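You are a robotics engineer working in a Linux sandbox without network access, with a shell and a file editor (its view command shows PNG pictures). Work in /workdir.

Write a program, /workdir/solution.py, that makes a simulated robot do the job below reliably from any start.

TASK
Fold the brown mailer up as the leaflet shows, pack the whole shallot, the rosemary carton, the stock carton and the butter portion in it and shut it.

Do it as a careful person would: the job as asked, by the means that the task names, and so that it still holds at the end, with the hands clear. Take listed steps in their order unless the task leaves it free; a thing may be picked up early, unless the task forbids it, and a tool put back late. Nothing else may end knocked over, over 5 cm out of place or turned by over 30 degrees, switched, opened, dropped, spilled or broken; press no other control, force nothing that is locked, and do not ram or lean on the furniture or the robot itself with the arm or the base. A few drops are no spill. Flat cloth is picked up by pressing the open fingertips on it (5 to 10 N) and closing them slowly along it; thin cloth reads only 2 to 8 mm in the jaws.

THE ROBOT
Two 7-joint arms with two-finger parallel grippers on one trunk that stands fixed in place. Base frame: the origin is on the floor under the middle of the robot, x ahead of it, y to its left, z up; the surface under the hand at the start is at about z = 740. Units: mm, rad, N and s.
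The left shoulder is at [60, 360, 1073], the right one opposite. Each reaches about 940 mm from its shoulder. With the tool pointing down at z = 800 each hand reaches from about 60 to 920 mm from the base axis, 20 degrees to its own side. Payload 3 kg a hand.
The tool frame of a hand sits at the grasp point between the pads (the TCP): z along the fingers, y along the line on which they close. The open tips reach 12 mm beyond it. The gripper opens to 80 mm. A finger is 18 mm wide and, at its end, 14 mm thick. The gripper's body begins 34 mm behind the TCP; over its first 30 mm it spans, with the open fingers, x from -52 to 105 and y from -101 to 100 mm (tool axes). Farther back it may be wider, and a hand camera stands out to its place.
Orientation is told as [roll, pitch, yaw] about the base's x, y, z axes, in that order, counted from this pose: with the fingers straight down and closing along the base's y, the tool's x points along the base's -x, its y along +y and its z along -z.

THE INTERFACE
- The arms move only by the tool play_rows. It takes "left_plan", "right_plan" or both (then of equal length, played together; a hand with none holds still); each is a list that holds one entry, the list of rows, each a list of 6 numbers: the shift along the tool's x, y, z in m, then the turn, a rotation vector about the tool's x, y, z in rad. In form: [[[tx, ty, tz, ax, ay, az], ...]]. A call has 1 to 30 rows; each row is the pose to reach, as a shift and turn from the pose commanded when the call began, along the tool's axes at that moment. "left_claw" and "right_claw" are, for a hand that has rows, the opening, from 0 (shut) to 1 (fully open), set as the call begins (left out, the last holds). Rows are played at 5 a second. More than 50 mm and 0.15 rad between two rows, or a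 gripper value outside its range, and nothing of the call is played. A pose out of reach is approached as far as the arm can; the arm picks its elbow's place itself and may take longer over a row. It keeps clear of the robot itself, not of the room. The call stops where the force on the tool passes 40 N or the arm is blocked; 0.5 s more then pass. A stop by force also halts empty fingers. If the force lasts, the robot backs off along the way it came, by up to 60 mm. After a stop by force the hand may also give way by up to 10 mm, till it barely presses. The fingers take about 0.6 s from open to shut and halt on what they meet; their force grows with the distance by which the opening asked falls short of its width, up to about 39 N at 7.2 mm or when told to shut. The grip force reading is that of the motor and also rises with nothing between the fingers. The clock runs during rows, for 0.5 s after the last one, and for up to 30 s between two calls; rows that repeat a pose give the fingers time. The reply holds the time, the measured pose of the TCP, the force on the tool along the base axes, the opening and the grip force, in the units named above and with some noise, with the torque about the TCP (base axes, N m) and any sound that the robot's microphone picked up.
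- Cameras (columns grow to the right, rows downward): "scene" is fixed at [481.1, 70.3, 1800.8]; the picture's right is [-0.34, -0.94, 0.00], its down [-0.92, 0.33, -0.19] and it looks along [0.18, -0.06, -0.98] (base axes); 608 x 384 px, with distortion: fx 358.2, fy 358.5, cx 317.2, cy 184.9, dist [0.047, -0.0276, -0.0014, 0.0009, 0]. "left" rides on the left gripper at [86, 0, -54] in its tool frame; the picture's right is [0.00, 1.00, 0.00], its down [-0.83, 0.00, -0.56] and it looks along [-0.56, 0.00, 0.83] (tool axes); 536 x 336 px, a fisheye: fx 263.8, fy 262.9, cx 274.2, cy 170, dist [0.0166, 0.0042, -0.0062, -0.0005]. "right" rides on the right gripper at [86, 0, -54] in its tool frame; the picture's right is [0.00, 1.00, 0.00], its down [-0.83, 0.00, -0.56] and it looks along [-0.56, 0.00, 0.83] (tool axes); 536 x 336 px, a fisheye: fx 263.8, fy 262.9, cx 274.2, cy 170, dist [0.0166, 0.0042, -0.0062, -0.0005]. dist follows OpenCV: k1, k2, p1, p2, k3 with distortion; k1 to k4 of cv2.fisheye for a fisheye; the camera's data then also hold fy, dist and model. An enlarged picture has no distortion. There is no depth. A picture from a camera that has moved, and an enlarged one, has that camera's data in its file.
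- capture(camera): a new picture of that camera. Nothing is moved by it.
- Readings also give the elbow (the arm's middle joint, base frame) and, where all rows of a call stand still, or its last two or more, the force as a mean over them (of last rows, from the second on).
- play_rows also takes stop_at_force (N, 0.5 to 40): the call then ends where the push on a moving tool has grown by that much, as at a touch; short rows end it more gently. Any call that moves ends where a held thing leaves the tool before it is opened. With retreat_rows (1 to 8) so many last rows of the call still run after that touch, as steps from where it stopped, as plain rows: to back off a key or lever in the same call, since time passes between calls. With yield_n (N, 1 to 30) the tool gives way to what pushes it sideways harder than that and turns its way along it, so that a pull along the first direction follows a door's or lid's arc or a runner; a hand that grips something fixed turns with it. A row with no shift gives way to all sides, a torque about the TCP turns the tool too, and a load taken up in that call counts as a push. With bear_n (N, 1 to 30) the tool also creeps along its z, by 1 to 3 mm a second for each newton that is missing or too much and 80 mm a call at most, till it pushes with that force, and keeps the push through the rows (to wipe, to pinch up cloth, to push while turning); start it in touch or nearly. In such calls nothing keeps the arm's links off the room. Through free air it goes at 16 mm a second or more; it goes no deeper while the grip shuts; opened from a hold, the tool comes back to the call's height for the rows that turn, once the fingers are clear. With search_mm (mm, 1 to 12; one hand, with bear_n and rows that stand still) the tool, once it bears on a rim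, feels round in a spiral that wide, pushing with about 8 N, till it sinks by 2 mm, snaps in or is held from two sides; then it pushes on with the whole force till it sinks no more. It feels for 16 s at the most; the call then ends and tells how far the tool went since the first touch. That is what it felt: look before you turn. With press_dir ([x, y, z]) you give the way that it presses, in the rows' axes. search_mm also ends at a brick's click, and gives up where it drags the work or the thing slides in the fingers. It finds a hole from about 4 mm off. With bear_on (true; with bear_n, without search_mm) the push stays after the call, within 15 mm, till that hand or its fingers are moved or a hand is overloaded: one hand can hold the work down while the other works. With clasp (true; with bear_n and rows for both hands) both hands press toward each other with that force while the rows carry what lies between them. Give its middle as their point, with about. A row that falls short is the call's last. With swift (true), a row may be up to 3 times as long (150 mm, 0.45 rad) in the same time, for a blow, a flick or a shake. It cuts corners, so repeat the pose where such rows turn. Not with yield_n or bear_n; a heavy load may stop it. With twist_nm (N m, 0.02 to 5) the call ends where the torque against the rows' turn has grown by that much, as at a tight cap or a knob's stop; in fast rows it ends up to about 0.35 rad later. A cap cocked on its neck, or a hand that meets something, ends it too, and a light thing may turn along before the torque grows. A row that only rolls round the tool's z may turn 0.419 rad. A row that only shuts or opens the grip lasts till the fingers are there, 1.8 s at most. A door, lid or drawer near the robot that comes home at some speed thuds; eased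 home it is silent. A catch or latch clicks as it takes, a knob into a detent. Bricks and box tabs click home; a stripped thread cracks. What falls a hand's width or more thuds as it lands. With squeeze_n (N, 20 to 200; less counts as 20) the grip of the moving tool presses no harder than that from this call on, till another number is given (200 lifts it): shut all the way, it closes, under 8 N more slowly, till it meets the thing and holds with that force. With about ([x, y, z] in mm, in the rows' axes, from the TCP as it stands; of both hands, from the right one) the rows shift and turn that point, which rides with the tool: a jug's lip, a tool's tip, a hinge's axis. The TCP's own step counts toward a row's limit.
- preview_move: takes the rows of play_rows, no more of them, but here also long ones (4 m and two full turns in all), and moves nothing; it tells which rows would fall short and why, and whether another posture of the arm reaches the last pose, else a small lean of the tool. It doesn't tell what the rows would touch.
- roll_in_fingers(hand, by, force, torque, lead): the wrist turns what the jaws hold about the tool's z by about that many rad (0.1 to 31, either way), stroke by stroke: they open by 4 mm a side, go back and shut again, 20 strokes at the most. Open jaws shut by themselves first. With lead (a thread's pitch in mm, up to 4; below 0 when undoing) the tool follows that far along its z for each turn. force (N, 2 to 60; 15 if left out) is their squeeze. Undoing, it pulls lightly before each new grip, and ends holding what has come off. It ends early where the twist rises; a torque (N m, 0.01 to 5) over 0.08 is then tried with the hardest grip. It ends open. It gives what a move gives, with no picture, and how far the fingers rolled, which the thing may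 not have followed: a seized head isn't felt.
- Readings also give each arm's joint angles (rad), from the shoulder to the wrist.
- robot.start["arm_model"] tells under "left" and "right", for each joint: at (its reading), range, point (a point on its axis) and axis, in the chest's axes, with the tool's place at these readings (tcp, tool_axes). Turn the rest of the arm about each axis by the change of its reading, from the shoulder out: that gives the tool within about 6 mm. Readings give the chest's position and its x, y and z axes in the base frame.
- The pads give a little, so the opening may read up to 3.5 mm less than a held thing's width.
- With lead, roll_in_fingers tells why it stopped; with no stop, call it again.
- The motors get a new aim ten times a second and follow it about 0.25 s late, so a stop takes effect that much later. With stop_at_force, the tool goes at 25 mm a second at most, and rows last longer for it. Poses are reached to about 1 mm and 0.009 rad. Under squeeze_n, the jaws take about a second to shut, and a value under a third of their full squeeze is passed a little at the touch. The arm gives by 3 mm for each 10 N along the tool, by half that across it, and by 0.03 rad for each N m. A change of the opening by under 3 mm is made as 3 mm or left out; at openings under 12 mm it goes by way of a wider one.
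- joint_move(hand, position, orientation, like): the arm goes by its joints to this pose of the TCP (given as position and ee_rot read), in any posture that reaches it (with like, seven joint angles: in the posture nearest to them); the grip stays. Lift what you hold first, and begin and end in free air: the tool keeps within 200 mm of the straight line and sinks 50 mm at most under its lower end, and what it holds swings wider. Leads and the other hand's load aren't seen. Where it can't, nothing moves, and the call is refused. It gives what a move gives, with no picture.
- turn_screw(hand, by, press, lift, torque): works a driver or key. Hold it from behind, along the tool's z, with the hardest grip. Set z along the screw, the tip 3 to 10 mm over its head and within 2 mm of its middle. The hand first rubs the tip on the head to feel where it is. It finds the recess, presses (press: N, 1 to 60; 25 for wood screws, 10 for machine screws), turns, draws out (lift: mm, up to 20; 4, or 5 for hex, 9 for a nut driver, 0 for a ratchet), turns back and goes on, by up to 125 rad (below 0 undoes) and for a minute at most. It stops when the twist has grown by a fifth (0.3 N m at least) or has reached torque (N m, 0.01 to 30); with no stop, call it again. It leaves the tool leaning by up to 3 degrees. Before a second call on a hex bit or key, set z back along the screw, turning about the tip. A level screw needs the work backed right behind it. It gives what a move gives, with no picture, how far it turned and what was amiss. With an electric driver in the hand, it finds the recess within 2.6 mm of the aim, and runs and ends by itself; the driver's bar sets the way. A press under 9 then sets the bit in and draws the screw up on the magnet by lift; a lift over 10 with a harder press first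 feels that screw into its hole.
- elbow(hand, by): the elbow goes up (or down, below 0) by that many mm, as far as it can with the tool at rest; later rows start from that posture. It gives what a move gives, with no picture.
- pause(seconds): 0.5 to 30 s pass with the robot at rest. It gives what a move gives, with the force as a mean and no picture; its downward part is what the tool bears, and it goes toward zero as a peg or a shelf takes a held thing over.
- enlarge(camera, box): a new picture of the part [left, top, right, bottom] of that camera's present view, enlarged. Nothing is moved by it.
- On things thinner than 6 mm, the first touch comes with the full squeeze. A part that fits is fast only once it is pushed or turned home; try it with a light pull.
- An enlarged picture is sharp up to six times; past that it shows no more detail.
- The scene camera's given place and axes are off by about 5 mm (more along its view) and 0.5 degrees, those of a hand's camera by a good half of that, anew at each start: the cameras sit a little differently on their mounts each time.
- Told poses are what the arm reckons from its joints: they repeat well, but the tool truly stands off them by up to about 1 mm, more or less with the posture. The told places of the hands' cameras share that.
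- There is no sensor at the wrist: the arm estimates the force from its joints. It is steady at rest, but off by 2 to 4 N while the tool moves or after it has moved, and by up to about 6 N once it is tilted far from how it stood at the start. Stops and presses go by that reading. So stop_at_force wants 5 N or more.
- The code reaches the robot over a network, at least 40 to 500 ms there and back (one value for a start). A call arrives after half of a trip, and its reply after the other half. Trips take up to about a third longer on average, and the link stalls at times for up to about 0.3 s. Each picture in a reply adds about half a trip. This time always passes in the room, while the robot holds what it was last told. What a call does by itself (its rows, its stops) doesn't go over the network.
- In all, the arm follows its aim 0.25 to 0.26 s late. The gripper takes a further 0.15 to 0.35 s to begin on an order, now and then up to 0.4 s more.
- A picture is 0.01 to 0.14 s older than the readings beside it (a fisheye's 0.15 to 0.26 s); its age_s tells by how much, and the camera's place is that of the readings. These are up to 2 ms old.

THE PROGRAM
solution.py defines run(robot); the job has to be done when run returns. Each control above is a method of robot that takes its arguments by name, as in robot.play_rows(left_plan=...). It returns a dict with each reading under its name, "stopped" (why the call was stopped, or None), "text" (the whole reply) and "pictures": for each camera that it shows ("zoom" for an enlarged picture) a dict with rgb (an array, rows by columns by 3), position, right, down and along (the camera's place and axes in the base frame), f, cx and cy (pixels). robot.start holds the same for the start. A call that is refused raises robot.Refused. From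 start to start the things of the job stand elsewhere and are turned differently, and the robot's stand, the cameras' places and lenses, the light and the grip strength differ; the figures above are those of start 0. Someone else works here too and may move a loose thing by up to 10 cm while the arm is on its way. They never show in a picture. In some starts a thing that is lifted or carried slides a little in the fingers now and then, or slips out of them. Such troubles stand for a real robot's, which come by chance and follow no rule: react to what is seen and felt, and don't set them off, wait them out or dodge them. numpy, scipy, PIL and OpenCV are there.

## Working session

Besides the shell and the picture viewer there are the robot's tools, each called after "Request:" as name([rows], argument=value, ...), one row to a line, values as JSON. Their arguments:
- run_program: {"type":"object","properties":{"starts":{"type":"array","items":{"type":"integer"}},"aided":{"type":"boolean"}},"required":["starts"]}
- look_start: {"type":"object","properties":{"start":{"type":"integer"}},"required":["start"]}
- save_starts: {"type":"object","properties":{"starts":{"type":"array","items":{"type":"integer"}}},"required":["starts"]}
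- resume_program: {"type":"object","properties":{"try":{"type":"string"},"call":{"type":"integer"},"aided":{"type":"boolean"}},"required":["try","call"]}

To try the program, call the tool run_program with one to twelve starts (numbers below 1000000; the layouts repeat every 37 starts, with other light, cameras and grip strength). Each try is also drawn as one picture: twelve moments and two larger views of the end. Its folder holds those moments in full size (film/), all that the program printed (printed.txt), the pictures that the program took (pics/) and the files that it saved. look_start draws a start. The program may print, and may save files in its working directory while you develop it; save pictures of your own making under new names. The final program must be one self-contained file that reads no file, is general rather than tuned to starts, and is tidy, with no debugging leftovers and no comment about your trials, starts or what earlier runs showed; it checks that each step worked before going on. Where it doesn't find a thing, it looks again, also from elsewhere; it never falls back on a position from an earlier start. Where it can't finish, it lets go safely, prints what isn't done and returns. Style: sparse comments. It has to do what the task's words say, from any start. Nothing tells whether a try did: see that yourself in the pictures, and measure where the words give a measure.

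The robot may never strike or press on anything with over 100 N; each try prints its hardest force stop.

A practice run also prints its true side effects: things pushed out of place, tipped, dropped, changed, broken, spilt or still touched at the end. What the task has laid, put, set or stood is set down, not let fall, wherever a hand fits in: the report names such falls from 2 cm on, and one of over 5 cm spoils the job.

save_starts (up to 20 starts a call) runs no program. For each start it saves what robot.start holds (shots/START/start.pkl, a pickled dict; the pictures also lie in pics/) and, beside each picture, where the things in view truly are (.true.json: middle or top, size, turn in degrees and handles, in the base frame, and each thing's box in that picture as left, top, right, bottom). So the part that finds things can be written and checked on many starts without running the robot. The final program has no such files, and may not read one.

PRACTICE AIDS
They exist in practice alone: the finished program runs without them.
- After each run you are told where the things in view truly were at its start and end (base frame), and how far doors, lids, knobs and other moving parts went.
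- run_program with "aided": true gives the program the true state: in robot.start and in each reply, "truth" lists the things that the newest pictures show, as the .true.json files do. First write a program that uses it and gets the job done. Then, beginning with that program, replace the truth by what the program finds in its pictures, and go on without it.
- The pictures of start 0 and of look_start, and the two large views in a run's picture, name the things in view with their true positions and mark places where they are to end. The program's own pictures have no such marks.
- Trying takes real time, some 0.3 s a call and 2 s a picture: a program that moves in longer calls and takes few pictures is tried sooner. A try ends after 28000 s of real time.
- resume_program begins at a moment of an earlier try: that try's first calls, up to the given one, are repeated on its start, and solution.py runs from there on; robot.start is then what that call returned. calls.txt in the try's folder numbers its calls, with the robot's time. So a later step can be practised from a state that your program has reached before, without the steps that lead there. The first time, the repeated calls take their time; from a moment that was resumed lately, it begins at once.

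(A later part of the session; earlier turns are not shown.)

```bash
cd /workdir; wc -l src/*.py; cat src/a_geom.py src/c_arms.py
```

```text
  206 src/a_geom.py
  325 src/b_vision.py
  310 src/c_arms.py
  147 src/d_poses.py
  118 src/e_plan.py
  773 src/f_job.py
 1879 total
"""Fold the mailer, pack the four groceries and shut it."""
import re

import cv2
import numpy as np
from numpy.linalg import inv, norm
from scipy.spatial.transform import Rotation

TABLE = 740.0
CARD = 3.2
SIDE = {'left': 1, 'right': -1}
OTHER = {'left': 'right', 'right': 'left'}
DOWN = np.diag([-1.0, 1.0, -1.0])


class Failed(Exception):
    """A step could not be completed."""


# Geometry: millimetres and degrees, poses as 4 x 4 matrices.

def cos(a):
    return np.cos(np.radians(a))


def sin(a):
    return np.sin(np.radians(a))


def wrap(a, period=360):
    return (a + period / 2) % period - period / 2


def turn(x=0.0, y=0.0, z=0.0):
    return cv2.Rodrigues(np.radians([float(x), float(y), float(z)]))[0]


def turn_of(R):
    return Rotation.from_matrix(R).as_rotvec(degrees=True)


def pose(p, R=None):
    T = np.eye(4)
    T[:3, 3] = p
    if R is not None:
        T[:3, :3] = R
    return T


def axes(x, z):
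    z = np.asarray(z, float) / norm(z)
    x = np.asarray(x, float) - z * np.dot(x, z)
    x /= norm(x)
    return np.c_[x, np.cross(z, x), z]


def moved(T, points):
    return np.asarray(points, float) @ T[:3, :3].T + T[:3, 3]


def on_table(x, y, yaw=0.0):
    return pose([x, y, TABLE], turn(z=yaw))


def yaw_of(T):
    return np.degrees(np.arctan2(T[1, 0], T[0, 0]))


def above(x, y, height, yaw=0.0, pitch=0.0):
    return pose([x, y, TABLE + height], turn(z=yaw) @ turn(y=pitch) @ DOWN)


def up(T, d):
    return pose([0, 0, d]) @ T


def back(T, d):
    return T @ pose([0, 0, -d])


def apart(A, B):
    return norm(A[:3, 3] - B[:3, 3]), norm(turn_of(A[:3, :3].T @ B[:3, :3]))


def blend(A, B, t):
    R = A[:3, :3] @ turn(*turn_of(A[:3, :3].T @ B[:3, :3]) * t)
    return pose(A[:3, 3] + (B[:3, 3] - A[:3, 3]) * t, R)


def direct(A, B, n=5):
    return [blend(A, B, t) for t in np.linspace(0, 1, n + 1)]


def steps(keys, n):
    """n even steps from each key to the next, without the first key."""
    keys = np.asarray(keys, float)
    return [a + (b - a) * t for a, b in zip(keys, keys[1:]) for t in np.arange(1, n + 1) / n]


def grid(*ranges):
    return np.stack(np.meshgrid(*ranges, indexing='ij'), -1).reshape(-1, len(ranges)).astype(float)


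def rectangle(u0, u1, v0, v1):
    return [(u0, v0), (u1, v0), (u1, v1), (u0, v1)]


def depth_in(outline, points):
    """How far each point lies inside a convex outline (negative outside)."""
    a = np.asarray(outline, float)
    e = np.roll(a, -1, 0) - a
    d = np.asarray(points)[:, None, :2] - a
    cross = (e[:, 0] * d[..., 1] - e[:, 1] * d[..., 0]) / norm(e, axis=1)
    return np.maximum(cross.min(1), (-cross).min(1))


# The mailer's frame: origin under the middle of its floor, u to the right, v toward the lid.
# Side s is -1 (left) or 1 (right). A crease is given by a point on it and its outward normal.

def crease(u, v, nu, nv, angle):
    p = np.array([u, v, CARD / 2])
    R = turn(nv * angle, -nu * angle)
    return pose(p - R @ p, R)


def panel_table():
    ear = [(105, 72), (169, 72), (169, 114), (145, 127), (105, 130)]
    wing = [(97, 133.5), (107, 136), (124.5, 150), (140, 172.5), (150.3, 191), (150.3, 240.5), (97, 259.3)]
    flap = [(-92, 266.6), (92, 266.6), (92, 305), (86, 317), (72, 323), (-72, 323), (-86, 317), (-92, 305)]
    table = {
        'floor': (None, (0, 0, 0, 0), rectangle(-108.2, 108.2, -69, 69)),
        'front': ('floor', (0, -69, 0, -1), rectangle(-105, 105, -132, -69)),
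        'back': ('floor', (0, 69, 0, 1), rectangle(-105, 105, 69, 132.2)),
        'lid': ('back', (0, 132.2, 0, 1), rectangle(-97, 97, 132.2, 266.6)),
        'flap': ('lid', (0, 266.6, 0, 1), flap)}
    for s in (-1, 1):
        for name, parent, u, outline in (
                ('front ear', 'front', 105, [(u, -v) for u, v in ear]),
                ('back ear', 'back', 105, ear),
                ('wing', 'lid', 97, wing),
                ('outer', 'floor', 108.2, rectangle(108.2, 171.3, -70, 70)),
                ('top', ('outer', s), 171.3, rectangle(171.3, 178, -66.5, 66.5)),
                ('inner', ('top', s), 178, [(178, -66), (239, -63), (239, 63), (178, 66)])):
            table[name, s] = parent, (s * u, 0, s, 0), [(s * a, b) for a, b in outline]
    return table


PANELS = panel_table()


def fold(name, angle):
    return crease(*PANELS[name][1], angle)


class Shape:
    """Flat slabs, sampled along their rims and over their faces. The state holds x, y, yaw and angles."""

    def __init__(self, outlines, thickness, spacing):
        self.thickness = thickness
        self.rims, self.faces = [], []
        for outline in outlines:
            a = np.asarray(outline, float)
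            rim = [p + (q - p) * (k + 0.5) / n
                   for p, q in zip(a, np.roll(a, -1, 0))
                   for n in [max(1, round(norm(q - p) / spacing))] for k in range(n)]
            self.rims.append(np.c_[rim, np.zeros(len(rim))])
            cells = grid(*[np.arange(lo + spacing, hi, 2 * spacing) for lo, hi in zip(a.min(0), a.max(0))])
            cells = cells[depth_in(a, cells) > 0] if len(cells) else cells
            self.faces.append(np.c_[cells, np.full(len(cells), thickness / 2)])
        ends = np.cumsum([0] + [len(rim) for rim in self.rims])
        self.spans = [np.arange(a, b) for a, b in zip(ends, ends[1:])]
        self.next = np.concatenate([np.roll(span, -1) for span in self.spans])
        self.prior = np.concatenate([np.roll(span, 1) for span in self.spans])

    def frames(self, state):
        return [up(frame_of(state), state.get('rise', 0))]

    def rim(self, state):
        """The lower and the upper rim points, 2 x n x 3."""
        frames = self.frames(state)
        return np.array([np.concatenate([moved(T, rim + [0, 0, z]) for T, rim in zip(frames, self.rims)])
                         for z in (0, self.thickness)])

    def face(self, state):
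        return np.concatenate([moved(T, face) for T, face in zip(self.frames(state), self.faces)])


class Blank(Shape):
    def frames(self, state):
        placed = {None: frame_of(state)}
        for name, (parent, _, _) in PANELS.items():
            placed[name] = placed[parent] @ fold(name, state[name]) if state.get(name) else placed[parent]
        return [placed[name] for name in PANELS]


def frame_of(state):
    return on_table(state['x'], state['y'], state['yaw'])


def placed_at(state, M):
    return {**state, 'x': M[0, 3], 'y': M[1, 3], 'yaw': yaw_of(M)}


MAILER = Blank([outline for _, _, outline in PANELS.values()], CARD, 7)

GOODS = {'butter': (75, 38, 22), 'rosemary': (120, 45, 22), 'stock': (88, 34, 22), 'shallot': (54, 34, 31)}


# The arms. A hand's attitude is split into a lean and a yaw, so that wide turns avoid the wrist's stop.

def split(T, side):
    Q = T[:3, :3] @ DOWN
    axis = np.array([-Q[1, 2], Q[0, 2], 0.0])
    lean = axis * np.degrees(np.arctan2(norm(axis), Q[2, 2])) / max(norm(axis), 1e-9)
    return np.r_[T[:3, 3], lean[:2], wrap(yaw_of(turn(*-lean) @ Q) + 90 * side) - 90 * side]


def join(x):
    return pose(x[:3], turn(x[3], x[4]) @ turn(z=x[5]) @ DOWN)


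def wide_turn(A, B):
    return apart(A, B)[1] >= 45 and max(A[2, 2], B[2, 2]) < -0.5


def rows_needed(A, B, side, speed, spin):
    distance, angle = apart(A, B)
    if wide_turn(A, B):
        change = split(B, side) - split(A, side)
        angle = norm(change[3:5]) + abs(change[5])
    return max(1, int(np.ceil(max(distance / speed, angle / spin) - 1e-6)))


def between(A, B, side, n):
    if wide_turn(A, B):
        return [join(x) for x in steps([split(A, side), split(B, side)], n)]
    return direct(A, B, n)[1:]


def block(x0, x1, y0, y1, z0, z1, step):
    return grid(*[np.linspace(a, b, max(2, round((b - a) / step) + 1)) for a, b in ((x0, x1), (y0, y1), (z0, z1))])


def fingers(opening):
    x, share, z = grid(np.linspace(-9, 9, 5), (0, 0.5, 1), np.linspace(-25, 12, 10)).T
    y = opening / 2 + share * (13.5 + 0.66 * np.maximum(-6 - z, 0))
    return np.r_[np.c_[x, y, z], np.c_[x, -y, z]]


BODY = np.r_[block(-24, 24, -103, 103, -112, -34, 16), block(-52, -28, -16, 16, -85, -44, 16),
             block(73, 115, -21, 21, -87, -45, 14), block(-45, 45, -45, 45, -260, -112, 30)]


SWIVELS = 0, 20, 40, 60


class Arm:
    """The kinematics of one arm. Its swivel is how far the elbow leans outward."""

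    def __init__(self, start, name):
        model = start['arm_model'][name]
        self.side = SIDE[name]
        self.zero, self.range = np.degrees(model['at']), np.degrees(model['range'])
        self.range[3, 0] += 15
        self.points = np.array(model['point'], float)
        self.axes = model['axis'] / norm(model['axis'], axis=1, keepdims=True)
        self.chest = pose(start['chest position'], np.transpose(start['chest axes']))
        self.tool = pose(model['tcp'], axes(model['tool_axes'][0], model['tool_axes'][2]))

    def forward(self, q):
        """The tool's pose, and each joint's point and axis."""
        X, points, directions = self.chest, [], []
        for p, axis, angle in zip(self.points, self.axes, q - self.zero):
            points.append(moved(X, p))
            directions.append(X[:3, :3] @ axis)
            R = turn(*axis * angle)
            X = X @ pose(p - R @ p, R)
        return X @ self.tool, np.array(points), np.array(directions)

    def solve(self, T, q, swivel=None):
        """The joint angles nearest to q that reach T, regardless of their limits; NaN if there are none."""
        for _ in range(25 if np.isfinite(q).all() else 0):
            X, points, directions = self.forward(q)
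            miss = np.r_[(T[:3, 3] - X[:3, 3]) / 300, np.radians(turn_of(T[:3, :3] @ X[:3, :3].T))]
            J = np.r_[np.cross(directions, X[:3, 3] - points).T / 300, directions.T]
            if swivel is not None:
                miss = np.r_[miss, -self.side * sin(swivel) - directions[3, 2]]
                J = np.r_[J, [np.r_[np.cross(directions[:3], directions[3])[:, 2], np.zeros(4)]]]
            if np.abs(miss).max() < 3e-3:
                return q
            change = np.degrees(J.T @ np.linalg.solve(J @ J.T + 1e-4 * np.eye(len(miss)), miss))
            q = q + change / max(1, np.abs(change).max() / 17)
        return np.full(7, np.nan)

    def postures(self, T, swivel):
        """The joint angles that reach T at that swivel, with the shoulder turned either way."""
        q = np.array([0, 15, 0, 110, 0, 55, -45.0])
        home = self.forward(q)[0]
        for share in (0.3, 0.6, 1):
            q = self.solve(home, q, swivel * share)
        start, goal = split(home, self.side), split(T, self.side)
        for x in steps([start, np.r_[goal[:5], start[5]]], 5):
            q = self.solve(join(x), q, swivel)
        middle = self.range[6].mean()
        q[6] = middle + wrap(q[6] + (goal[5] - start[5]) * self.side - middle)
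        q = self.solve(T, q, swivel)
        return [q for q in (q, np.r_[wrap(q[0] + 180), -q[1], wrap(q[2] + 180), q[3:]]) if self.slack(q) > 0]

    def routes(self, poses, swivels):
        """The ways to pass the poses within the joints' limits, each with the swivel that it begins at."""
        found = [(swivel, self.route(poses, q)) for swivel in swivels for q in self.postures(poses[0], swivel)]
        return [(swivel, route) for swivel, route in found if self.slack(route) > 0]

    def route(self, poses, q):
        """The joint angles at each of the poses, passing from one to the next in rows."""
        found, last = [], poses[0]
        for T in poses:
            for X in between(last, T, self.side, rows_needed(last, T, self.side, 90, 20)):
                q = self.solve(X, q)
            found.append(q)
            last = T
        return np.array(found)

    def slack(self, route):
        """The least angle left to any joint's limit or to a locked wrist."""
        q = np.reshape(route, (-1, 7))
        wrist = np.hypot(q[:, 5], np.abs(q[:, 4]) - 90) - 10
        return np.nan_to_num(np.c_[q - self.range[:, 0], self.range[:, 1] - q, wrist].min(), nan=-99)

    def aloft(self, T, height):
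        """T raised to that height at least. Near the shoulder it leans outward, which spares the elbow."""
        outward = (T[:3, 3] - moved(self.chest, self.points[1]))[:2]
        radius = norm(outward)
        lean = max(20 * ramp(radius, 370, 270) * ramp(height, 24, 100),
                   0.27 * (299 - radius) + 6 * ramp(height, 24, 60))
        x, y = lean * outward / radius
        return pose([*T[:2, 3], max(T[2, 3], TABLE + height)], turn(-y, x) @ T[:3, :3])

    def errand(self, T, onward):
        """The way down to a grasp, and from there through the onward poses."""
        poses = [self.aloft(T, height) for height in (135, 60, 0)]
        return poses + direct(self.aloft(T, 85), onward[0]) + onward[1:] if onward else poses

    def bones(self, q):
        """Points along the forearm, and along the wrist and the hand."""
        X, points, _ = self.forward(q)
        hand = np.r_[np.linspace([0, 0, -230], [0, 0, -20], 7), np.linspace([0, -70, -73], [0, 70, -73], 5)]
        return np.linspace(points[3], points[4], 10), moved(X, np.r_[hand, [[70, 0, -66]]])


def nearest(a, b):
    return norm(a[:, None] - b, axis=2).min()


def arm_gap(first, second):
    """The room to spare between each forearm and the other arm."""
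    return min(nearest(first[0], second[0]) - 230, nearest(first[0], second[1]) - 150,
               nearest(second[0], first[1]) - 150)


class Rig:
    """The robot with its latest readings. Its patience is how many jolts of snapping card it will ride out."""

    def __init__(self, robot):
        self.robot = robot
        self.readings = dict(robot.start)
        self.clicks = 0
        self.patience = 0
        self.left, self.right = Hand(self, 'left'), Hand(self, 'right')
        self.left.other, self.right.other = self.right, self.left

    def call(self, control, **arguments):
        try:
            reply = getattr(self.robot, control)(**arguments)
        except self.robot.Refused as refusal:
            raise Failed(f'{control} was refused: {refusal}') from refusal
        self.readings.update(reply)
        self.clicks += ' '.join(re.findall('heard:.*', reply['text'])).count('click')
        return reply

    def pause(self, seconds):
        self.call('pause', seconds=seconds)

    def move(self, paths, speed=45, spin=8, opening=None, hold=0, **options):
        """Takes hands through their poses together, by speed (mm) and spin (degrees) a row. Tells of a touch."""
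        paths = {hand: np.reshape(path, (-1, 4, 4)) for hand, path in paths.items()}
        rows = {hand: [hand.aim] for hand in paths}
        for k in range(max(map(len, paths.values()))):
            goals = {hand: path[min(k, len(path) - 1)] for hand, path in paths.items()}
            n = max(rows_needed(rows[hand][-1], goal, hand.side, speed, spin) for hand, goal in goals.items())
            for hand, goal in goals.items():
                rows[hand] += between(rows[hand][-1], goal, hand.side, n)
        rows = {hand: poses[1:] + poses[-1:] * hold for hand, poses in rows.items()}
        claws = {} if opening is None else {f'{hand.name}_claw': min(opening / 80, 1.0) for hand in paths}
        while any(rows.values()):
            played = self.play({hand: poses[:30] for hand, poses in rows.items()}, {**options, **claws})
            if played is None:
                return True
            rows, claws = {hand: poses[played:] for hand, poses in rows.items()}, {}
        return False

    def play(self, plans, options):
        """Plays one call and tells how many rows are done; None after a touch that was asked for."""
        for hand, poses in plans.items():
            offsets = inv(hand.aim) @ np.array(poses)
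            rows = np.c_[offsets[:, :3, 3] / 1000, np.radians(turn_of(offsets[:, :3, :3]))]
            options[f'{hand.name}_plan'] = [rows.tolist()]
        reply = self.call('play_rows', **options)
        short = 'out of reach' in reply['text']
        if not reply['stopped'] and not short:
            for hand, poses in plans.items():
                hand.aim = poses[-1]
            return len(poses)
        overloaded = 'passed its limit' in reply['text']
        row = int((re.findall(r'stopped in row (\d+)', reply['text']) or [1])[0])
        aims = {hand: plans[hand][row - 1] if hand in plans else hand.aim for hand in (self.left, self.right)}
        for hand in aims if overloaded else plans:
            hand.aim, hand.adrift = hand.at(), True
        if overloaded and self.patience:
            self.patience -= 1
            self.move(aims, speed=2, spin=2, hold=1, **{key: options[key] for key in options if 'claw' in key})
            return row
        if 'held thing left' in reply['text']:
            if not any(hand.holds for hand in plans):
                return row
        elif 'stop_at_force' in options and not short and not overloaded:
            return None
        raise Failed(reply['stopped'] or 'a pose is out of reach')


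class Hand:
    def __init__(self, rig, name):
        self.rig, self.name, self.side = rig, name, SIDE[name]
        self.arm = Arm(rig.robot.start, name)
        self.aim, self.adrift = self.at(), False
        self.holds = self.grasp = None

    def read(self, what):
        return np.array(self.rig.readings[f'{self.name}_{what}'])

    def at(self):
        return pose(self.read('position'), Rotation.from_euler('xyz', self.read('ee_rot')).as_matrix() @ DOWN)

    def width(self):
        return float(self.read('grip_width'))

    def joints(self):
        return np.degrees(self.read('joint angles'))

    def move(self, path, **options):
        return self.rig.move({self: path}, **options)

    def grip(self, opening, rows=4, **options):
        self.move(self.aim, opening=opening, hold=rows - 1, **options)

    def travel(self, poses, opening=None, swivels=SWIVELS):
        """Goes through free air to the first of the poses, and arrives in a posture that suits them all."""
        poses = np.reshape(poses, (-1, 4, 4))
        others = self.other.arm.bones(self.other.joints())
        way = self.arm.route([self.aim] + between(self.aim, poses[0], self.side, 4), self.joints())

        def merit(route):
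            slack = self.arm.slack(route)
            return min(slack, 20, *[10 + arm_gap(others, self.arm.bones(q)) / 4 for q in route if slack > 0])

        def change(route):
            return np.nan_to_num(np.abs(route[0] - way[-1]).max())
        best = max([route for _, route in self.arm.routes(poses, swivels)], default=None,
                   key=lambda route: merit(route) - change(route) / 20)
        if best is None:
            raise Failed('a pose is out of reach')
        if (self.adrift or self.arm.slack(way) < 3 or change(best) > 20
                or merit(self.arm.route(poses, way[-1])) < min(merit(best) - 1, 10)):
            gaps = [min(arm_gap(others, own), nearest(others[1], own[1]) - 150)
                    for own in map(self.arm.bones, np.linspace(self.joints(), best[0], 9))]
            outside = best[0] - 30 * np.eye(7)[0]
            if min(gaps) < min(gaps[0], gaps[-1], 20) - 15 and self.arm.slack(outside) > 0:
                self.swing(self.arm.forward(outside)[0], outside)
            self.swing(poses[0], best[0])
        self.move(poses[0], opening=opening, hold=1)

    def rise(self, height):
        if self.aim[2, 3] < TABLE + height:
            self.move(self.arm.aloft(self.aim, height))

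    def swing(self, T, goal, splits=2):
        """Moves by the joints, in parts if the tool would stray from the straight line."""
        halfway = (self.joints() + goal) / 2
        middle, line = self.arm.forward(halfway)[0], (self.aim[:3, 3] + T[:3, 3]) / 2
        if not splits or norm(middle[:3, 3] - line) < 70 and middle[2, 3] > line[2] - 25:
            try:
                reply = self.rig.call(
                    'joint_move', hand=self.name, position=T[:3, 3].tolist(), like=np.radians(goal).tolist(),
                    orientation=Rotation.from_matrix(T[:3, :3] @ DOWN).as_euler('xyz').tolist())
            except Failed:
                if not splits:
                    raise
            else:
                self.aim, self.adrift = (self.at(), True) if reply['stopped'] else (T, False)
                if reply['stopped']:
                    raise Failed(reply['stopped'])
                return
        middle[:3, 3] = line + [0, 0, 15]
        solved = self.arm.solve(middle, halfway)
        self.swing(middle, solved if np.isfinite(solved).all() else halfway, splits - 1)
        self.swing(T, goal, splits - 1)

    def feel(self, T, direction, depth):
        """Pushes on from T until something holds the tool back. Tells how far past T that is."""
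        lag = (self.aim[:3, 3] - self.at()[:3, 3]) @ direction
        for reach in depth + np.arange(4) * 1.5:
            self.move(pose(reach * direction) @ T, speed=2, hold=2)
            gone = (self.at()[:3, 3] - T[:3, 3]) @ direction
            if reach - gone - lag > 0.9:
                return gone
        raise Failed('nothing was felt where it was seen')
```

```bash
cd /workdir; cat src/d_poses.py src/e_plan.py
```

```text
# Hand poses in the mailer's frame.

def tip(u, v, z, facing, lean_u=0, lean_v=0, at=(0, 0, 12)):
    """A hand from above with its point `at` on (u, v, z), its camera toward `facing`, leaning toward u and v."""
    R = turn(-lean_v, lean_u) @ turn(z=180 + facing) @ DOWN
    return pose([u, v, z] - R @ at, R)


def presser(u, v, z):
    return tip(u, v, z, 90, 0, 26, (9, 0, 12))


def pusher(u, facing, v, z, lean=0):
    """Shut fingers that push toward the lid."""
    return tip(u, v, z, facing, 0, -lean, (9 * sin(facing), -13.5 * cos(facing), 12))


def plough(u, facing, angle):
    """The pusher behind the front wall when that stands at the angle."""
    lean = np.clip((angle - 15) * 0.75, 0, 30)
    along = np.array([-cos(angle), sin(angle)])
    corner = moved(fold('front', angle), [0, -132, 0])[1:]
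    v, z = corner - 12 * (np.array([-sin(lean), cos(lean)]) if angle + lean < 90 else along)
    return pusher(u, facing, v + 2, z, lean)


def ploughing(u, facing):
    return [pusher(u, facing, -160, 110), pusher(u, facing, -139, 0), plough(u, facing, 55), plough(u, facing, 95),
            pusher(u, facing, -145, 55, 30)]


def hover(T, height):
    T = back(T, 80)
    return up(T, height - T[2, 3])


def front_grip(s, angle):
    return fold('front', angle) @ pose([s * 26, -122, CARD / 2], axes([s, 0, 0], [0, 1, 0]))


def dragging(s, places, angle):
    """The hand's poses while it slides the mailer through the places and lets the front wall go at the angle."""
    last = front_grip(s, angle)
    return [M @ front_grip(s, 88) for M in places[::3]] + [places[-1] @ last, places[-1] @ hover(last, 140)]


def front_hold(s, angle):
    """A grip on the front wall that leans out of the other hand's way."""
    return fold('front', angle) @ pose([s * 45, -123, CARD / 2], axes([s, 0, 0], [-s * sin(25), cos(25), 0]))


def hinged(s, back_angle, front_angle, slack):
    """The grip on the front wall while the floor swings up about the back crease."""
    return crease(0, 69, 0, -1, back_angle) @ pose([0, slack, 0]) @ front_grip(s, front_angle)


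def behind_ear(ear, wall_angle, angle, gap=0):
    """Shut fingers that just touch the outside of an ear."""
    wall, _, outline = PANELS[ear]
    s = ear[1]
    if wall == 'front':
        R = tip(0, 0, 0, 90 - 90 * s, s * 25)[:3, :3]
        point = s * np.interp(angle, [0, 40], [155, 150]), -96, 0
    else:
        R = tip(0, 0, 0, 270 + s * np.interp(angle, [0, 50], [45, 28]), s * np.interp(angle, [30, 110], [40, 27]),
                np.interp(angle, [0, 50], [-10, -20]))[:3, :3]
        point = s * np.interp(angle, [0, 60], [162, 152]), np.interp(angle, [0, 60], [107, 103]), 0
    X = fold(wall, wall_angle) @ fold(ear, angle)
    T = pose(moved(X, point) - 12 * R[:, 2], R)
    inside = moved(inv(X) @ T, fingers(0))
    return pose(-X[:3, 2] * (inside[depth_in(outline, inside) > -0.6, 2].max(initial=0) + gap)) @ T


def straddle(s, u, z, lean=0, reach=13.5):
    """Half-open fingers across a side wall; the inner one's tip is at (u, z), `reach` from its pad."""
    return tip(s * u, -5, z, 270, s * lean, at=(0, s * (STRADDLE / 2 + reach), 12))


def side_arc(s, *angles):
    """The straddling fingers behind the side, by their angle about its crease."""
    radii = np.interp(angles, (25, 35, 50, 90, 116), (111, 104, 104, 108, 105))
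    leans = np.interp(angles, (35, 50, 90), (24, 18, 0))
    return [straddle(s, 108 + r * cos(a), r * sin(a), lean) for a, r, lean in zip(angles, radii, leans)]


def roll(s, angle):
    """The straddling fingers on the inner wall, which is turned in by the angle from the upright outer wall."""
    wall = fold(('outer', 1), 90) @ fold(('top', 1), 0.6 * angle) @ fold(('inner', 1), 0.4 * angle)
    u, _, z = moved(wall, [229 if angle <= 90 else 215.5, 0, 0])
    return straddle(s, u, z, reach=13.5 if angle <= 90 else 0)


def lid_frame(angle):
    return pose([0, 0.7, 0]) @ fold('back', 89.5) @ fold('lid', angle)


def from_side(s, u, v, z, slant=0):
    """A level hand beside the upright lid; it is given in the flat lid's place."""
    return pose([s * u, v, z], axes([0, cos(slant), sin(slant)], [-s, 0, 0]))


def flap_grip(s, angle, press=0):
    R = axes([0, 1, 0], [-s * cos(12), -sin(12), 0])
    return pose([0, -press, 0]) @ fold('flap', angle) @ pose([s * 78, 298.6, CARD / 2] - 12 * R[:, 2], R)


def wing_grip(s, angle):
    return fold(('wing', s), angle) @ from_side(s, 143, 217, CARD / 2)


def wing_palm(s, angle, gap):
    """The open hand with its palm on the wing's edge."""
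    return from_side(s, 63 + 53.3 * cos(angle) + 1.6 * sin(angle) + gap, 227, 53.3 * sin(angle) - 20.4, 3)


def wing_cage(s, u, opening, gap):
    """One finger behind the lid and the other, with its tip at u, against the wing."""
    return from_side(s, u + 12, 217, opening / 2 - gap)


def lid_cage(s, flap_angle, press=2):
    """One finger behind the lid and the other on the flap, in the flat lid's place."""
    R = axes([s, 0, 0], [0, -cos(40), sin(40)])
    point = moved(fold('flap', flap_angle), [0, 298.6 - press, 0])
    return pose(point - R @ [0, s * CAGE / 2, 12], R)


def on_lid(s, angle, lean):
    """The cage's rear finger on the lid."""
    R = axes([s, 0, 0], [0, sin(lean), -cos(lean)])
    return pose(moved(lid_frame(angle), [0, 229, 0]) - R @ [0, -s * CAGE / 2, 12], R)


def on_wall(s, u, z):
    """Nearly level, open fingers over the top of a side wall."""
    R = axes([0, 0, 1], [-s * cos(8), 0, -sin(8)])
    return pose([s * u, 0, 66.3 + z] - R @ [-9, 0, 12], R)


STRADDLE, CAGE = 48, 43.5
# The blank's outline with a margin, and the room that a hand needs before its front wall.
EXTENT = [(s * u, v, 0) for s in (-1, 1) for u, v in ((254, 80), (254, -80), (165, 255), (100, 338), (184, -145), (70, -225))]
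# Where each grocery goes: u, v, its turn, how far off its middle it is held, and how far it is slid to the back wall.
PACKING = {'butter': (12, 31, 0, 19, 8), 'rosemary': (-47, 9, 0, 0, 9),
           'stock': (54, -8, 0, 13, 0), 'shallot': (6, -31, 33, 0, 0)}


# Planning: which hand does what, in which posture.


class Planner:
    def __init__(self, hands, room):
        self.hands, self.room = hands, room
        self.relief = room.relief()
        self.x = min(480.0, room.depth - 262)
        reach = block(self.x - 50, self.x + 60, -420, 420, TABLE + 30, TABLE + 30, 10)
        self.y = min((0, -12, 12, -24, 24), key=lambda y: room.clashes(self.relief, reach + [0, y, 0]))

    def bench(self, hand):
        """Where the mailer lies while this hand raises the back wall."""
        return on_table(self.x, 120 * hand.side, 90 + 90 * hand.side)

    def centre(self):
        return on_table(self.x + 5, self.y, -90)

    def options(self, hand, poses, opening):
        """The swivels at which the hand can pass the poses, each with the joints' slack and route."""
        cloud = np.r_[BODY, fingers(opening)]
        if any(self.room.clashes(self.relief, moved(T, cloud)) for T in poses):
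            return []
        return [(swivel, hand.arm.slack(route), route) for swivel, route in hand.arm.routes(poses, (5, 25, 50))]

    def front(self, M):
        """How to raise the front wall: the pushing hand, its u and facing, and the pressing arm's swivel."""
        plans = []
        for hand in self.hands:
            for u in (-38, 38):
                for presser_swivel, presser_slack, (_, pressing) in self.options(
                        hand.other, M @ [presser(u, 15, 110), presser(u, 15, 0)], 80):
                    bones = hand.other.arm.bones(pressing)
                    for facing in (0, 180):
                        for swivel, slack, route in self.options(hand, M @ ploughing(u, facing), 0):
                            gap = min(arm_gap(bones, hand.arm.bones(q)) for q in route)
                            score = min(slack, presser_slack, (gap + 20) / 3, 22) - (swivel + presser_swivel) / 100
                            wound = abs(route[0, 6] + 45) / 100
                            plans.append((score - wound, (hand, u, facing, presser_swivel)))
        score, plan = max(plans, key=lambda entry: entry[0], default=(0, None))
        return plan if score > 2 else None

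    def shove(self, M, distance):
        """How both hands push the flat blank toward its lid: for each its u, facing and swivel."""
        plans = []
        for s in (-1, 1):
            plan, score = {}, np.inf
            for hand in self.hands:
                u = 210 * s * hand.side
                ways = [(slack, facing, swivel, route) for facing in (0, 90, 180, 270)
                        for swivel, slack, route in self.options(
                            hand, M @ [pusher(u, facing, v, z) for v, z in ((-80, 90), (-75, 0), (distance - 65, 0))], 0)]
                plan[hand] = (u, *max(ways, key=lambda way: min(way[0], 25) - way[2] / 100, default=(0, 0, 0, None)))
                score = min(score, plan[hand][1])
            if score:
                gap = min(arm_gap(*[hand.arm.bones(plan[hand][4][k]) for hand in self.hands]) for k in range(3))
                plans.append((min(score, gap / 3), {hand: (u, facing, swivel) for hand, (u, _, facing, swivel, _) in plan.items()}))
        score, plan = max(plans, key=lambda entry: entry[0], default=(0, None))
        return plan if score > 4 else None

    def ways(self, M, goal):
        """Places for the blank from M to the goal: it is turned where there is room all round."""
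        pivot = pose([0, 95, 0])
        start, end = (M @ pivot)[:2, 3], (goal @ pivot)[:2, 3]
        spot = min(self.room.depth - 312, 520), 0
        change = wrap(yaw_of(goal) - yaw_of(M))
        for corner in (start, (start[0], 0)):
            for yaw in yaw_of(M) + np.array([change, change - 360 * np.sign(change)]):
                if abs(yaw - yaw_of(M)) < 230:
                    keys = [(*point, yaw_of(M)) for point in (start, corner, spot)] + [(*spot, yaw), (*end, yaw)]
                    yield [M] + [on_table(*key) @ inv(pivot) for key in steps(keys, 12)]

    def drag(self, M, front_angle):
        """How to bring the blank to a bench: the dragging hand, its side, the places, the bench's hand."""
        plans = []
        rim = MAILER.rim({'x': 0, 'y': 0, 'yaw': 0, 'front': 88})[0] - [0, 0, TABLE]
        for folder in self.hands:
            for places in self.ways(M, self.bench(folder)):
                brushes = sum(self.room.clashes(self.relief, moved(place, rim)) for place in places[2:])
                length = sum(apart(A, B)[1] for A, B in zip(places, places[1:]))
                for hand in self.hands:
                    for s in (-1, 1):
                        grip = front_grip(s, front_angle)
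                        poses = [M @ hover(grip, 170), M @ grip, *dragging(s, places, 60)]
                        for _, slack, _ in self.options(hand, poses, 32):
                            score = min(slack, 20) - brushes / 5 - length / 60 + (hand is folder) / 2
                            plans.append((score, (hand, s, places, folder)))
        return max(plans, key=lambda entry: entry[0], default=(0, None))[1]

    def grasp(self, item, height, relief, offset=0, onward=None):
        """The best way to take an item and go on to the onward poses: its cost, the hand, the pose and the opening."""
        plans = []
        for hand in [hand for hand in self.hands if hand.side * item['y'] > -120]:
            for yaw in item['yaw'], item['yaw'] + 180:
                T = above(item['x'], item['y'], height + 12, yaw) @ pose([offset, 0, 0])
                poses = hand.arm.errand(T, onward and onward(hand))
                slack = max([hand.arm.slack(route) for _, route in hand.arm.routes(poses, (0, 30))], default=0)
                for spare in (22, 12) * int(slack > 1):
                    opening = item['size'][1] + spare
                    clashes = self.room.clashes(relief, moved(poses[2], np.r_[BODY, fingers(opening)]))
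                    cost = clashes + abs(wrap(yaw + 20 * hand.side)) / 180 - spare / 50 + 2 * (slack < 12)
                    plans.append((cost + max(0, -hand.side * item['y']) / 10, hand, T, opening))
        return min(plans, key=lambda entry: entry[0], default=(np.inf, None, None, None))

    def free_spot(self, item, hand, relief, needed):
        """The nearest place on the hand's side where the item is out of the way and easy to take again."""
        spots = grid(range(380, 790, 12), np.arange(340, 620, 12) * hand.side, (0, 90))
        cost = norm(spots[:, :2] - [item['x'], item['y']], axis=1) + 0.6 * np.abs(spots[:, 0] - 500) + spots[:, 2]
        taken = needed | ~self.room.bare | (relief > 0)
        for x, y, yaw in spots[np.argsort(cost)]:
            spot = {**item, 'x': x, 'y': y, 'yaw': -yaw * hand.side}
            if not taken[self.room.draw([footprint(spot, 10)])].any():
                cost, taker, T, _ = self.grasp(spot, 12, cv2.dilate(relief, np.ones((5, 5))))
                if cost < 0.5 and taker is hand:
                    return spot
        raise Failed('there is no free spot on the table')
```

```bash
cd /workdir; sed -n 1,420p src/f_job.py
```

```text
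class Job:
    def __init__(self, robot):
        self.rig = Rig(robot)
        self.hands = self.rig.left, self.rig.right
        self.cameras = {name: Camera(name) for name in ('scene', 'left', 'right')}
        self.scene = self.box = self.room = self.planner = None
        self.items, self.begun, self.locked = {}, set(), []
        self.lead = self.rig.right
        self.swivels = 0, 20

    def steps(self):
        yield 'find the mailer and the groceries', self.survey
        yield 'raise the front wall', self.raise_front
        yield 'raise the back wall', self.raise_back
        for first in (True, False):
            for ear in ('front ear', 'back ear'):
                yield f'fold in a {ear}', lambda ear=ear, first=first: self.fold_ear(ear, self.worker(first))
        for first in (False, True):
            yield 'roll and lock a side wall', lambda first=first: self.fold_side(self.worker(first))
        for name in PACKING:
            yield f'pack the {name}', lambda name=name: self.pack(name)
        yield 'crease the tuck flap', self.crease_flap
        yield 'fold in the lid wings', self.crease_wings
        yield 'shut the lid', self.shut

    def attempt(self, step, tries=4):
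        for remaining in reversed(range(tries)):
            try:
                return step()
            except Failed as trouble:
                print(f'Trouble: {trouble}')
                self.withdraw()
                if not remaining:
                    raise
                if self.planner:
                    self.try_to(self.observe)

    @staticmethod
    def try_to(action, *arguments):
        try:
            action(*arguments)
        except Failed as trouble:
            print(f'Trouble: {trouble}')
            return False
        return True

    @property
    def M(self):
        return frame_of(self.box)

    def angle(self, name):
        return self.box.get(name, 0.0)

    def fixed(self, name):
        """Whether a locked side wall holds this crease."""
        return bool(self.locked) if name in ('front', 'back') else name[0] != 'wing' and name[1] in self.locked

    def work(self, paths, **options):
        """Moves hands along poses given in the mailer's frame."""
        return self.rig.move({hand: self.M @ np.array(path) for hand, path in paths.items()}, **options)

    def both(self, path_of, **options):
        """Moves both hands, each on its own side of the centred mailer."""
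        self.work({hand: path_of(-hand.side) for hand in self.hands}, **options)

    def rest(self, hand, opening=80):
        hand.travel(above(470, 320 * hand.side, 280, -60 * hand.side, -18), opening, self.swivels)

    def stand_aside(self, hand):
        hand.travel(above(340, 580 * hand.side, 310, -60 * hand.side, -20), 80, (0, 20))

    def withdraw(self):
        """Lets go of everything and brings the hands to rest."""
        self.rig.patience = 0
        for hand in self.hands:
            self.try_to(self.back_off, hand)
        for hand in sorted(self.hands, key=lambda hand: hand.side * hand.aim[1, 3]):
            self.try_to(self.rest, hand)

    def back_off(self, hand):
        if hand.holds in GOODS and hand.width() > 12:
            self.set_down(hand, self.items[hand.holds])
        hand.holds = None
        if hand.aim[2, 3] < TABLE + 250:
            hand.move(up(hand.aim, 6), speed=3)
            if 1 < hand.width() < 60:
                hand.grip(hand.width() + (8 if hand.width() > 25 else 20), squeeze_n=200)
            hand.move(back(hand.aim, 70 if hand.aim[2, 2] < -0.5 else 130), speed=15)
        hand.rise(310 if self.box and self.angle('back') else 200)

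    # Looking

    def view(self, name):
        return View(self.cameras[name], self.rig.call('capture', camera=name)['pictures'][name])

    def zoom(self, points, margin):
        uv = self.scene.project(np.reshape(points, (-1, 3)))
        size = np.array(self.scene.rgb.shape[1::-1])
        box = np.r_[np.clip(uv.min(0) - margin / 3, 0, size - 40), np.clip(uv.max(0) + margin / 3, 40, size)]
        reply = self.rig.call('enlarge', camera='scene', box=box.astype(int).tolist())
        return View(self.cameras['scene'], reply['pictures']['zoom'])

    def sweep(self, x, y, height, yaw, pitch):
        self.rig.move({hand: above(x, y * hand.side, height, yaw * hand.side, pitch) for hand in self.hands}, hold=1)
        return [self.view(hand.name) for hand in self.hands]

    def survey(self):
        views = self.sweep(430, 360, 320, 0, 25)
        self.scene = self.view('scene')
        views.append(self.scene)
        box = search(MAILER, {'x': 540, 'y': 0, 'yaw': 0}, views, 'card', 320, 10, range(0, 360, 6))
        close = self.zoom(MAILER.rim(box), 60)
        views += self.sweep(540, 260, 270, -90, 10) + self.sweep(640, 230, 260, -165, 0)
        box, _, share, count = fit(MAILER, box, {'x': 50, 'y': 50, 'yaw': 20}, views + [close],
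                                   reaches=(30, 20, 12, 8, 5, 3, 2.5), calibrate=True)
        if share < 0.85 or count < 400:
            raise Failed('the mailer was not found')
        self.box = box
        self.items = {name: find_item(name, views) for name in GOODS}
        for name, item in self.items.items():
            self.items[name] = item or self.find(name)
        self.room = Room(views, box, self.items.values())
        self.planner = Planner(self.hands, self.room)

    def find(self, name):
        """Looks for a grocery all over the table, from one place after another."""
        views = []
        for places in (((430, 360, 320, 0, 25), (620, 440, 320, -30, 10)), ((400, 480, 320, -70, 25),)):
            for place in places:
                views += self.sweep(*place) + [self.view('scene')]
            item = find_item(name, views)
            if item:
                return item
        raise Failed(f'the {name} was not found')

    def observe(self, *unsure):
        """Updates the mailer's place and creases; the unsure ones may stand anyhow. Tells how far it has moved."""
        views = [self.view(hand.name) for hand in self.hands]
        for wide in (False, True):
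            box = dict(self.box)
            if wide:
                views.append(self.zoom(MAILER.rim(box), 130))
                box = search(MAILER, box, views, 'card', 140, 7, range(-60, 61, 4))
            for name in unsure:
                box[name] = scan(box, name, range(0, 121, 6), views)
            loose = [name for name in PANELS if box.get(name) and not self.fixed(name)]
            doubt = {'x': 15, 'y': 15, 'yaw': 6, **dict.fromkeys([*loose, *unsure], 5)}
            box, spread, share, count = fit(MAILER, box, doubt, views)
            if share > 0.8 and count > 60 and max(spread['x'], spread['y'], 3 * spread['yaw']) < 2:
                distance, angle = apart(self.M, frame_of(box))
                self.box = box
                return distance + 3 * angle
        raise Failed('the mailer is not seen clearly')

    def confirm(self, *unsure):
        if self.observe(*unsure) > 20:
            raise Failed('the mailer has moved')

    def check(self, name, expected, least):
        self.box[name] = expected
        self.observe(name)
        if self.angle(name) < least:
            raise Failed(f'the crease {name} stands at {self.angle(name):.0f} degrees')

    # The groceries

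    def relief(self, without):
        height = self.room.relief([item for name, item in self.items.items() if name != without])
        points = np.r_[MAILER.face(self.box), MAILER.rim(self.box)[1]]
        np.maximum.at(height, tuple(self.room.cells(points).T), points[:, 2] - TABLE)
        return height

    def grasp(self, name, *aims):
        return self.planner.grasp(self.items[name], 10.5 if name == 'shallot' else 12, self.relief(name), *aims)

    def pick(self, name, offset=0, onward=None):
        """Takes a grocery, looking again just before the fingers go down. Tells by which hand."""
        looked = None
        for _ in range(6):
            _, hand, T, opening = self.grasp(name, offset, onward)
            if hand is None or self.within(self.items[name]):
                raise Failed(f'the {name} is out of reach')
            if looked and looked[0] is hand and max(apart(T, looked[1])) < 12:
                break
            if self.crosses(hand, T):
                self.stand_aside(hand.other)
            hand.travel(hand.arm.errand(T, onward and onward(hand)), opening)
            item = self.items[name]
            seen = find_item(name, [self.view(hand.name)], item['x'], item['y'], 170)
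            self.items[name], looked = seen or self.find(name), seen and (hand, T)
        else:
            raise Failed(f'the {name} does not stay put')
        hand.move(hand.arm.aloft(T, 60), opening=opening)
        low = hand.arm.aloft(T, 0)
        low = up(low, max(0, TABLE + 2.5 - moved(low, fingers(opening))[:, 2].min()))
        if hand.move(low, speed=5, hold=1, stop_at_force=7):
            raise Failed(f'the fingers met something beside the {name}')
        hand.grip(0, 6, squeeze_n=20)
        if abs(hand.width() + 1 - self.items[name]['size'][1]) > 5:
            raise Failed(f'missed the {name}')
        hand.holds, hand.grasp = name, inv(frame_of(self.items[name])) @ T
        return hand

    @staticmethod
    def crosses(hand, T):
        return hand.side * (T[1, 3] - hand.other.aim[1, 3]) < 450

    def carry(self, hand, goal):
        """Carries the held grocery to a place over the goal, as low as what lies between allows."""
        relief = self.relief(hand.holds)
        length, width, _ = self.items[hand.holds]['size']
        cloud = np.r_[BODY, fingers(width), block(-length / 2 - 20, length / 2 + 20, -width / 2, width / 2, 22, 36, 8)]
        for height in (45, 65, 85, 120, 160, 320):
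            ends = hand.arm.aloft(hand.aim, height), up(goal, TABLE + height - goal[2, 3])
            if not any(self.room.clashes(relief, moved(T, cloud)) for T in direct(*ends, 16)):
                break
        hand.move(direct(*ends), speed=35)

    def set_down(self, hand, spot):
        def ease(T):
            route = hand.arm.route(direct(hand.arm.aloft(hand.aim, 85), up(T, 60)) + [T], hand.joints())
            return min(hand.arm.slack(route), 5) - apart(T, hand.aim)[1] / 90
        T = max([frame_of({**spot, 'yaw': spot['yaw'] + half}) @ hand.grasp for half in (0, 180)], key=ease)
        if apart(hand.aim, T)[0] > 15:
            self.carry(hand, T)
        hand.move(T, speed=5, stop_at_force=7)
        self.items[hand.holds] = spot
        self.release(hand, 14)

    @staticmethod
    def release(hand, spare):
        hand.holds = None
        hand.grip(hand.width() + spare, 3, squeeze_n=200)
        hand.move(up(hand.aim, 95), hold=1)

    def clear_way(self, places):
        """Parks the groceries that lie where the mailer and the hands will pass."""
        needed = self.needed(places)
        while True:
            names = [name for name, item in self.items.items() if needed[self.room.draw([footprint(item)])].any()]
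            if not names:
                return
            self.attempt(lambda: self.park(min(names, key=lambda name: self.grasp(name)[0]), needed))

    def needed(self, places):
        outline = cv2.convexHull(np.concatenate([moved(M, EXTENT)[:, :2] for M in places]).astype(np.float32))
        return self.room.draw([outline[:, 0], rectangle(0, 1100, self.planner.y - 335, self.planner.y + 335),
                               rectangle(0, 335, -520, 520)])

    def park(self, name, needed):
        hand = self.pick(name)
        self.set_down(hand, self.planner.free_spot(self.items[name], hand, self.relief(name), needed))
        self.rest(hand)

    def pack(self, name):
        self.let_go()
        self.swivels = 0, 20
        self.centre()
        hand, spots = self.lead, {}
        if name in self.begun:
            spots = self.look_inside(hand)
        if name not in spots and not self.within(self.items[name]):
            self.begun.add(name)
            hand = self.put_in(name)
            spots = self.look_inside(hand)
            if name not in spots:
                raise Failed(f'the {name} is not in the mailer')
        for _ in range(3):
            if any([self.nudge(hand, covered) for covered in spots.values()]):
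                spots = self.look_inside(hand)
        self.rest(hand)
        del self.items[name]

    def within(self, item):
        return bool(self.locked) and (np.abs(moved(inv(self.M), [item['x'], item['y'], 0])[:2]) < (100, 69)).all()

    def put_in(self, name):
        u, v, twist, offset, slide = PACKING[name]

        def beside(hand):
            return tip(-260 * hand.side, -65, 105, 270)

        def over(z, v=v - slide):
            return tip(u, v, z, 270 + twist) @ pose([offset, 0, 0])

        def onward(hand):
            return [self.M @ T for T in (beside(hand), over(105), over(21))]
        if self.grasp(name, offset, onward)[0] > self.grasp(name)[0] + 1:
            self.park(name, self.needed([self.M]))
        hand = self.pick(name, offset, onward)
        self.carry(hand, self.M @ beside(hand))
        self.work({hand: beside(hand)}, hold=1)
        seen = self.in_hand(hand)
        if abs(seen - offset) > 9:
            raise Failed(f'the {name} has slid in the fingers')
        offset = max(seen, v - 13)
        self.work({hand: [over(105, -50), over(105)]}, hold=1)
        self.confirm()
        if self.work({hand: [over(92), over(72)]}, speed=5, stop_at_force=7):
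            raise Failed(f'the {name} met a wall')
        self.work({hand: over(45)}, speed=15)
        if not self.work({hand: over(21)}, speed=4, stop_at_force=7) and slide:
            self.work({hand: over(21, v)}, speed=4, hold=1)
        self.release(hand, 7)
        self.work({hand: [tip(u, -65, 115, 270), tip(u, -65, 290, 270)]})
        return hand

    def look_inside(self, hand):
        """The groceries seen in the mailer, each with the spots that it covers."""
        hand.travel(self.M @ [tip(0, 10, 290, 270), tip(0, -20, 25, 270)], 80, (0, 20))
        view = self.view(hand.name)
        cells = grid(range(-98, 99, 2), range(-66, 67, 2), [24])
        spots = {name: cells[view.read(view.solid(name), moved(self.M, cells)) > 0.5, :2] for name in self.begun}
        return {name: covered for name, covered in spots.items() if 4 * len(covered) > 0.2 * np.prod(GOODS[name][:2])}

    def nudge(self, hand, covered):
        """Slides a grocery away from where the tuck flap and the wings go in, if it lies there."""
        low, high = np.percentile(covered, (1, 99), 0)
        shift = np.maximum((-83, -54) - low, 0) + np.minimum((83, 99) - high, 0)
        if np.abs(shift).max() < 6.5:
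            return False
        u, v = np.clip(covered.mean(0), (-75, -50), (75, 12 - shift[1]))
        self.work({hand: [tip(u, -40, 290, 270), tip(u, v, 110, 270), tip(u, v, 66, 270)]}, opening=0)
        if self.work({hand: tip(u, v, 20, 270)}, speed=3, stop_at_force=5):
            hand.move(pose(self.M[:3, :2] @ shift) @ hand.aim, speed=2, bear_n=4)
            hand.aim = hand.at()
        hand.move(up(hand.aim, 90))
        self.work({hand: tip(u, -40, 290, 270)})
        return True

    def in_hand(self, hand):
        """How far off its middle the grocery is held, by where its near end is seen."""
        name = hand.holds
        line = grid(range(-10, 85), (-4, 0, 4), [11 if name == 'shallot' else 24])
        shown = self.view(hand.name).shows(moved(hand.at(), line), name)
        if shown.sum() < 9:
            raise Failed(f'the {name} is not seen in the hand')
        return GOODS[name][0] / 2 - np.percentile(line[shown, 0], 99)

    # The front and back walls

    def raise_front(self):
        if self.angle('front') > 40:
            return
        for distance in range(0, 240, 40):
            M = self.M @ pose([0, distance, 0])
            plan = self.planner.front(M)
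            drag = plan and self.planner.drag(M, 55)
            shove = drag and distance and self.planner.shove(self.M, distance)
            if drag and (shove or not distance):
                break
        else:
            raise Failed('the front wall is out of reach')
        self.clear_way([self.M] + drag[2][:25])
        if shove:
            self.shove(shove, distance)
            plan = self.planner.front(self.M) or plan
        hand, u, facing, swivel = plan
        self.stand_aside(hand)
        hand.other.travel(self.M @ [presser(u, 15, 110), presser(u, 15, 0)], 80, [swivel])
        self.work({hand.other: presser(u, 15, 14)})
        self.work({hand.other: presser(u, 15, -3.5)}, speed=3, hold=1)
        hand.travel(self.M @ ploughing(u, facing), 0)
        self.confirm()
        if self.angle('front') < 12:
            self.lift_edge(hand, u, facing)
        self.work({hand: [pusher(u, facing, -142, 20), pusher(u, facing, -140, 4)]}, speed=10, hold=1)
        self.work({hand: [plough(u, facing, angle) for angle in range(15, 96, 4)]})
        self.rig.pause(10)
        self.work({hand: [plough(u, facing, angle) for angle in (85, 75, 65)]
                   + [pusher(u, facing, -145, 55, 30), pusher(u, facing, -160, 110, 10)]}, speed=15)
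        self.work({hand.other: [presser(u, 15, 20), presser(u, 60, 130)]}, hold=1)
        self.check('front', 55, 40)
        self.withdraw()

    def lift_edge(self, hand, u, facing):
        """Lifts the flat front wall by the friction of a fingertip on its edge, so that it stays a little open."""
        self.work({hand: [pusher(u, facing, -145, 25), pusher(u, facing, -139, 8)]}, speed=15)
        self.work({hand: pusher(u, facing, -139, 2.5)}, speed=2, hold=2)
        floor = 0.7 + hand.aim[2, 3] - hand.at()[2, 3]
        self.work({hand: [pusher(u, facing, -139, floor), pusher(u, facing, -137, floor)]}, speed=2, hold=1)
        width = 63 - hand.feel(self.M @ pusher(u, facing, -132, floor), self.M[:3, 1], 3)
        arc = [(-69 - (width - 3 - 0.3 * min(angle, 6)) * cos(angle), floor + width * sin(angle))
               for angle in range(2, 41, 2)]
        self.work({hand: [pusher(u, facing, v, z) for v, z in arc]}, hold=1)
        self.work({hand: pusher(u, facing, -150, 45)}, speed=10)

    def shove(self, plan, distance):
        def move(*points, **options):
            self.work({hand: [pusher(u, facing, v, z) for v, z in points]
                       for hand, (u, facing, _) in plan.items()}, **options)
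        for hand, (u, facing, swivel) in plan.items():
            hand.travel(self.M @ [pusher(u, facing, -80, 90), pusher(u, facing, distance - 65, 0)], 0, [swivel])
        self.confirm()
        move((-75, 20), (-75, 0.8), speed=10, hold=1)
        move((distance - 65, 0.8), speed=8)
        move((distance - 80, 10), (distance - 80, 130), hold=1)
        self.box = placed_at(self.box, self.M @ pose([0, distance, 0]))
        self.confirm()
        self.withdraw()

    def pinch(self, hand, grip_at, onward, height=170, swivels=SWIVELS):
        """Takes the front wall between the fingers."""
        start = grip_at(self.angle('front'))
        hand.travel([self.M @ hover(start, height), self.M @ start, *onward], 32, swivels)
        self.work({hand: hover(start, 140)}, hold=1)
        self.confirm()
        grip = grip_at(self.angle('front'))
        self.work({hand: back(grip, 40)})
        self.work({hand: grip}, speed=12, hold=1)
        hand.grip(0, 5, squeeze_n=200)
        if not 1.5 < hand.width() < 6:
            raise Failed('missed the front wall')
        hand.holds = 'mailer'

    def unpinch(self, hand, grip_at, angle):
        self.work({hand: grip_at(angle)}, speed=5, spin=4)
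        self.box['front'], hand.holds = angle, None
```

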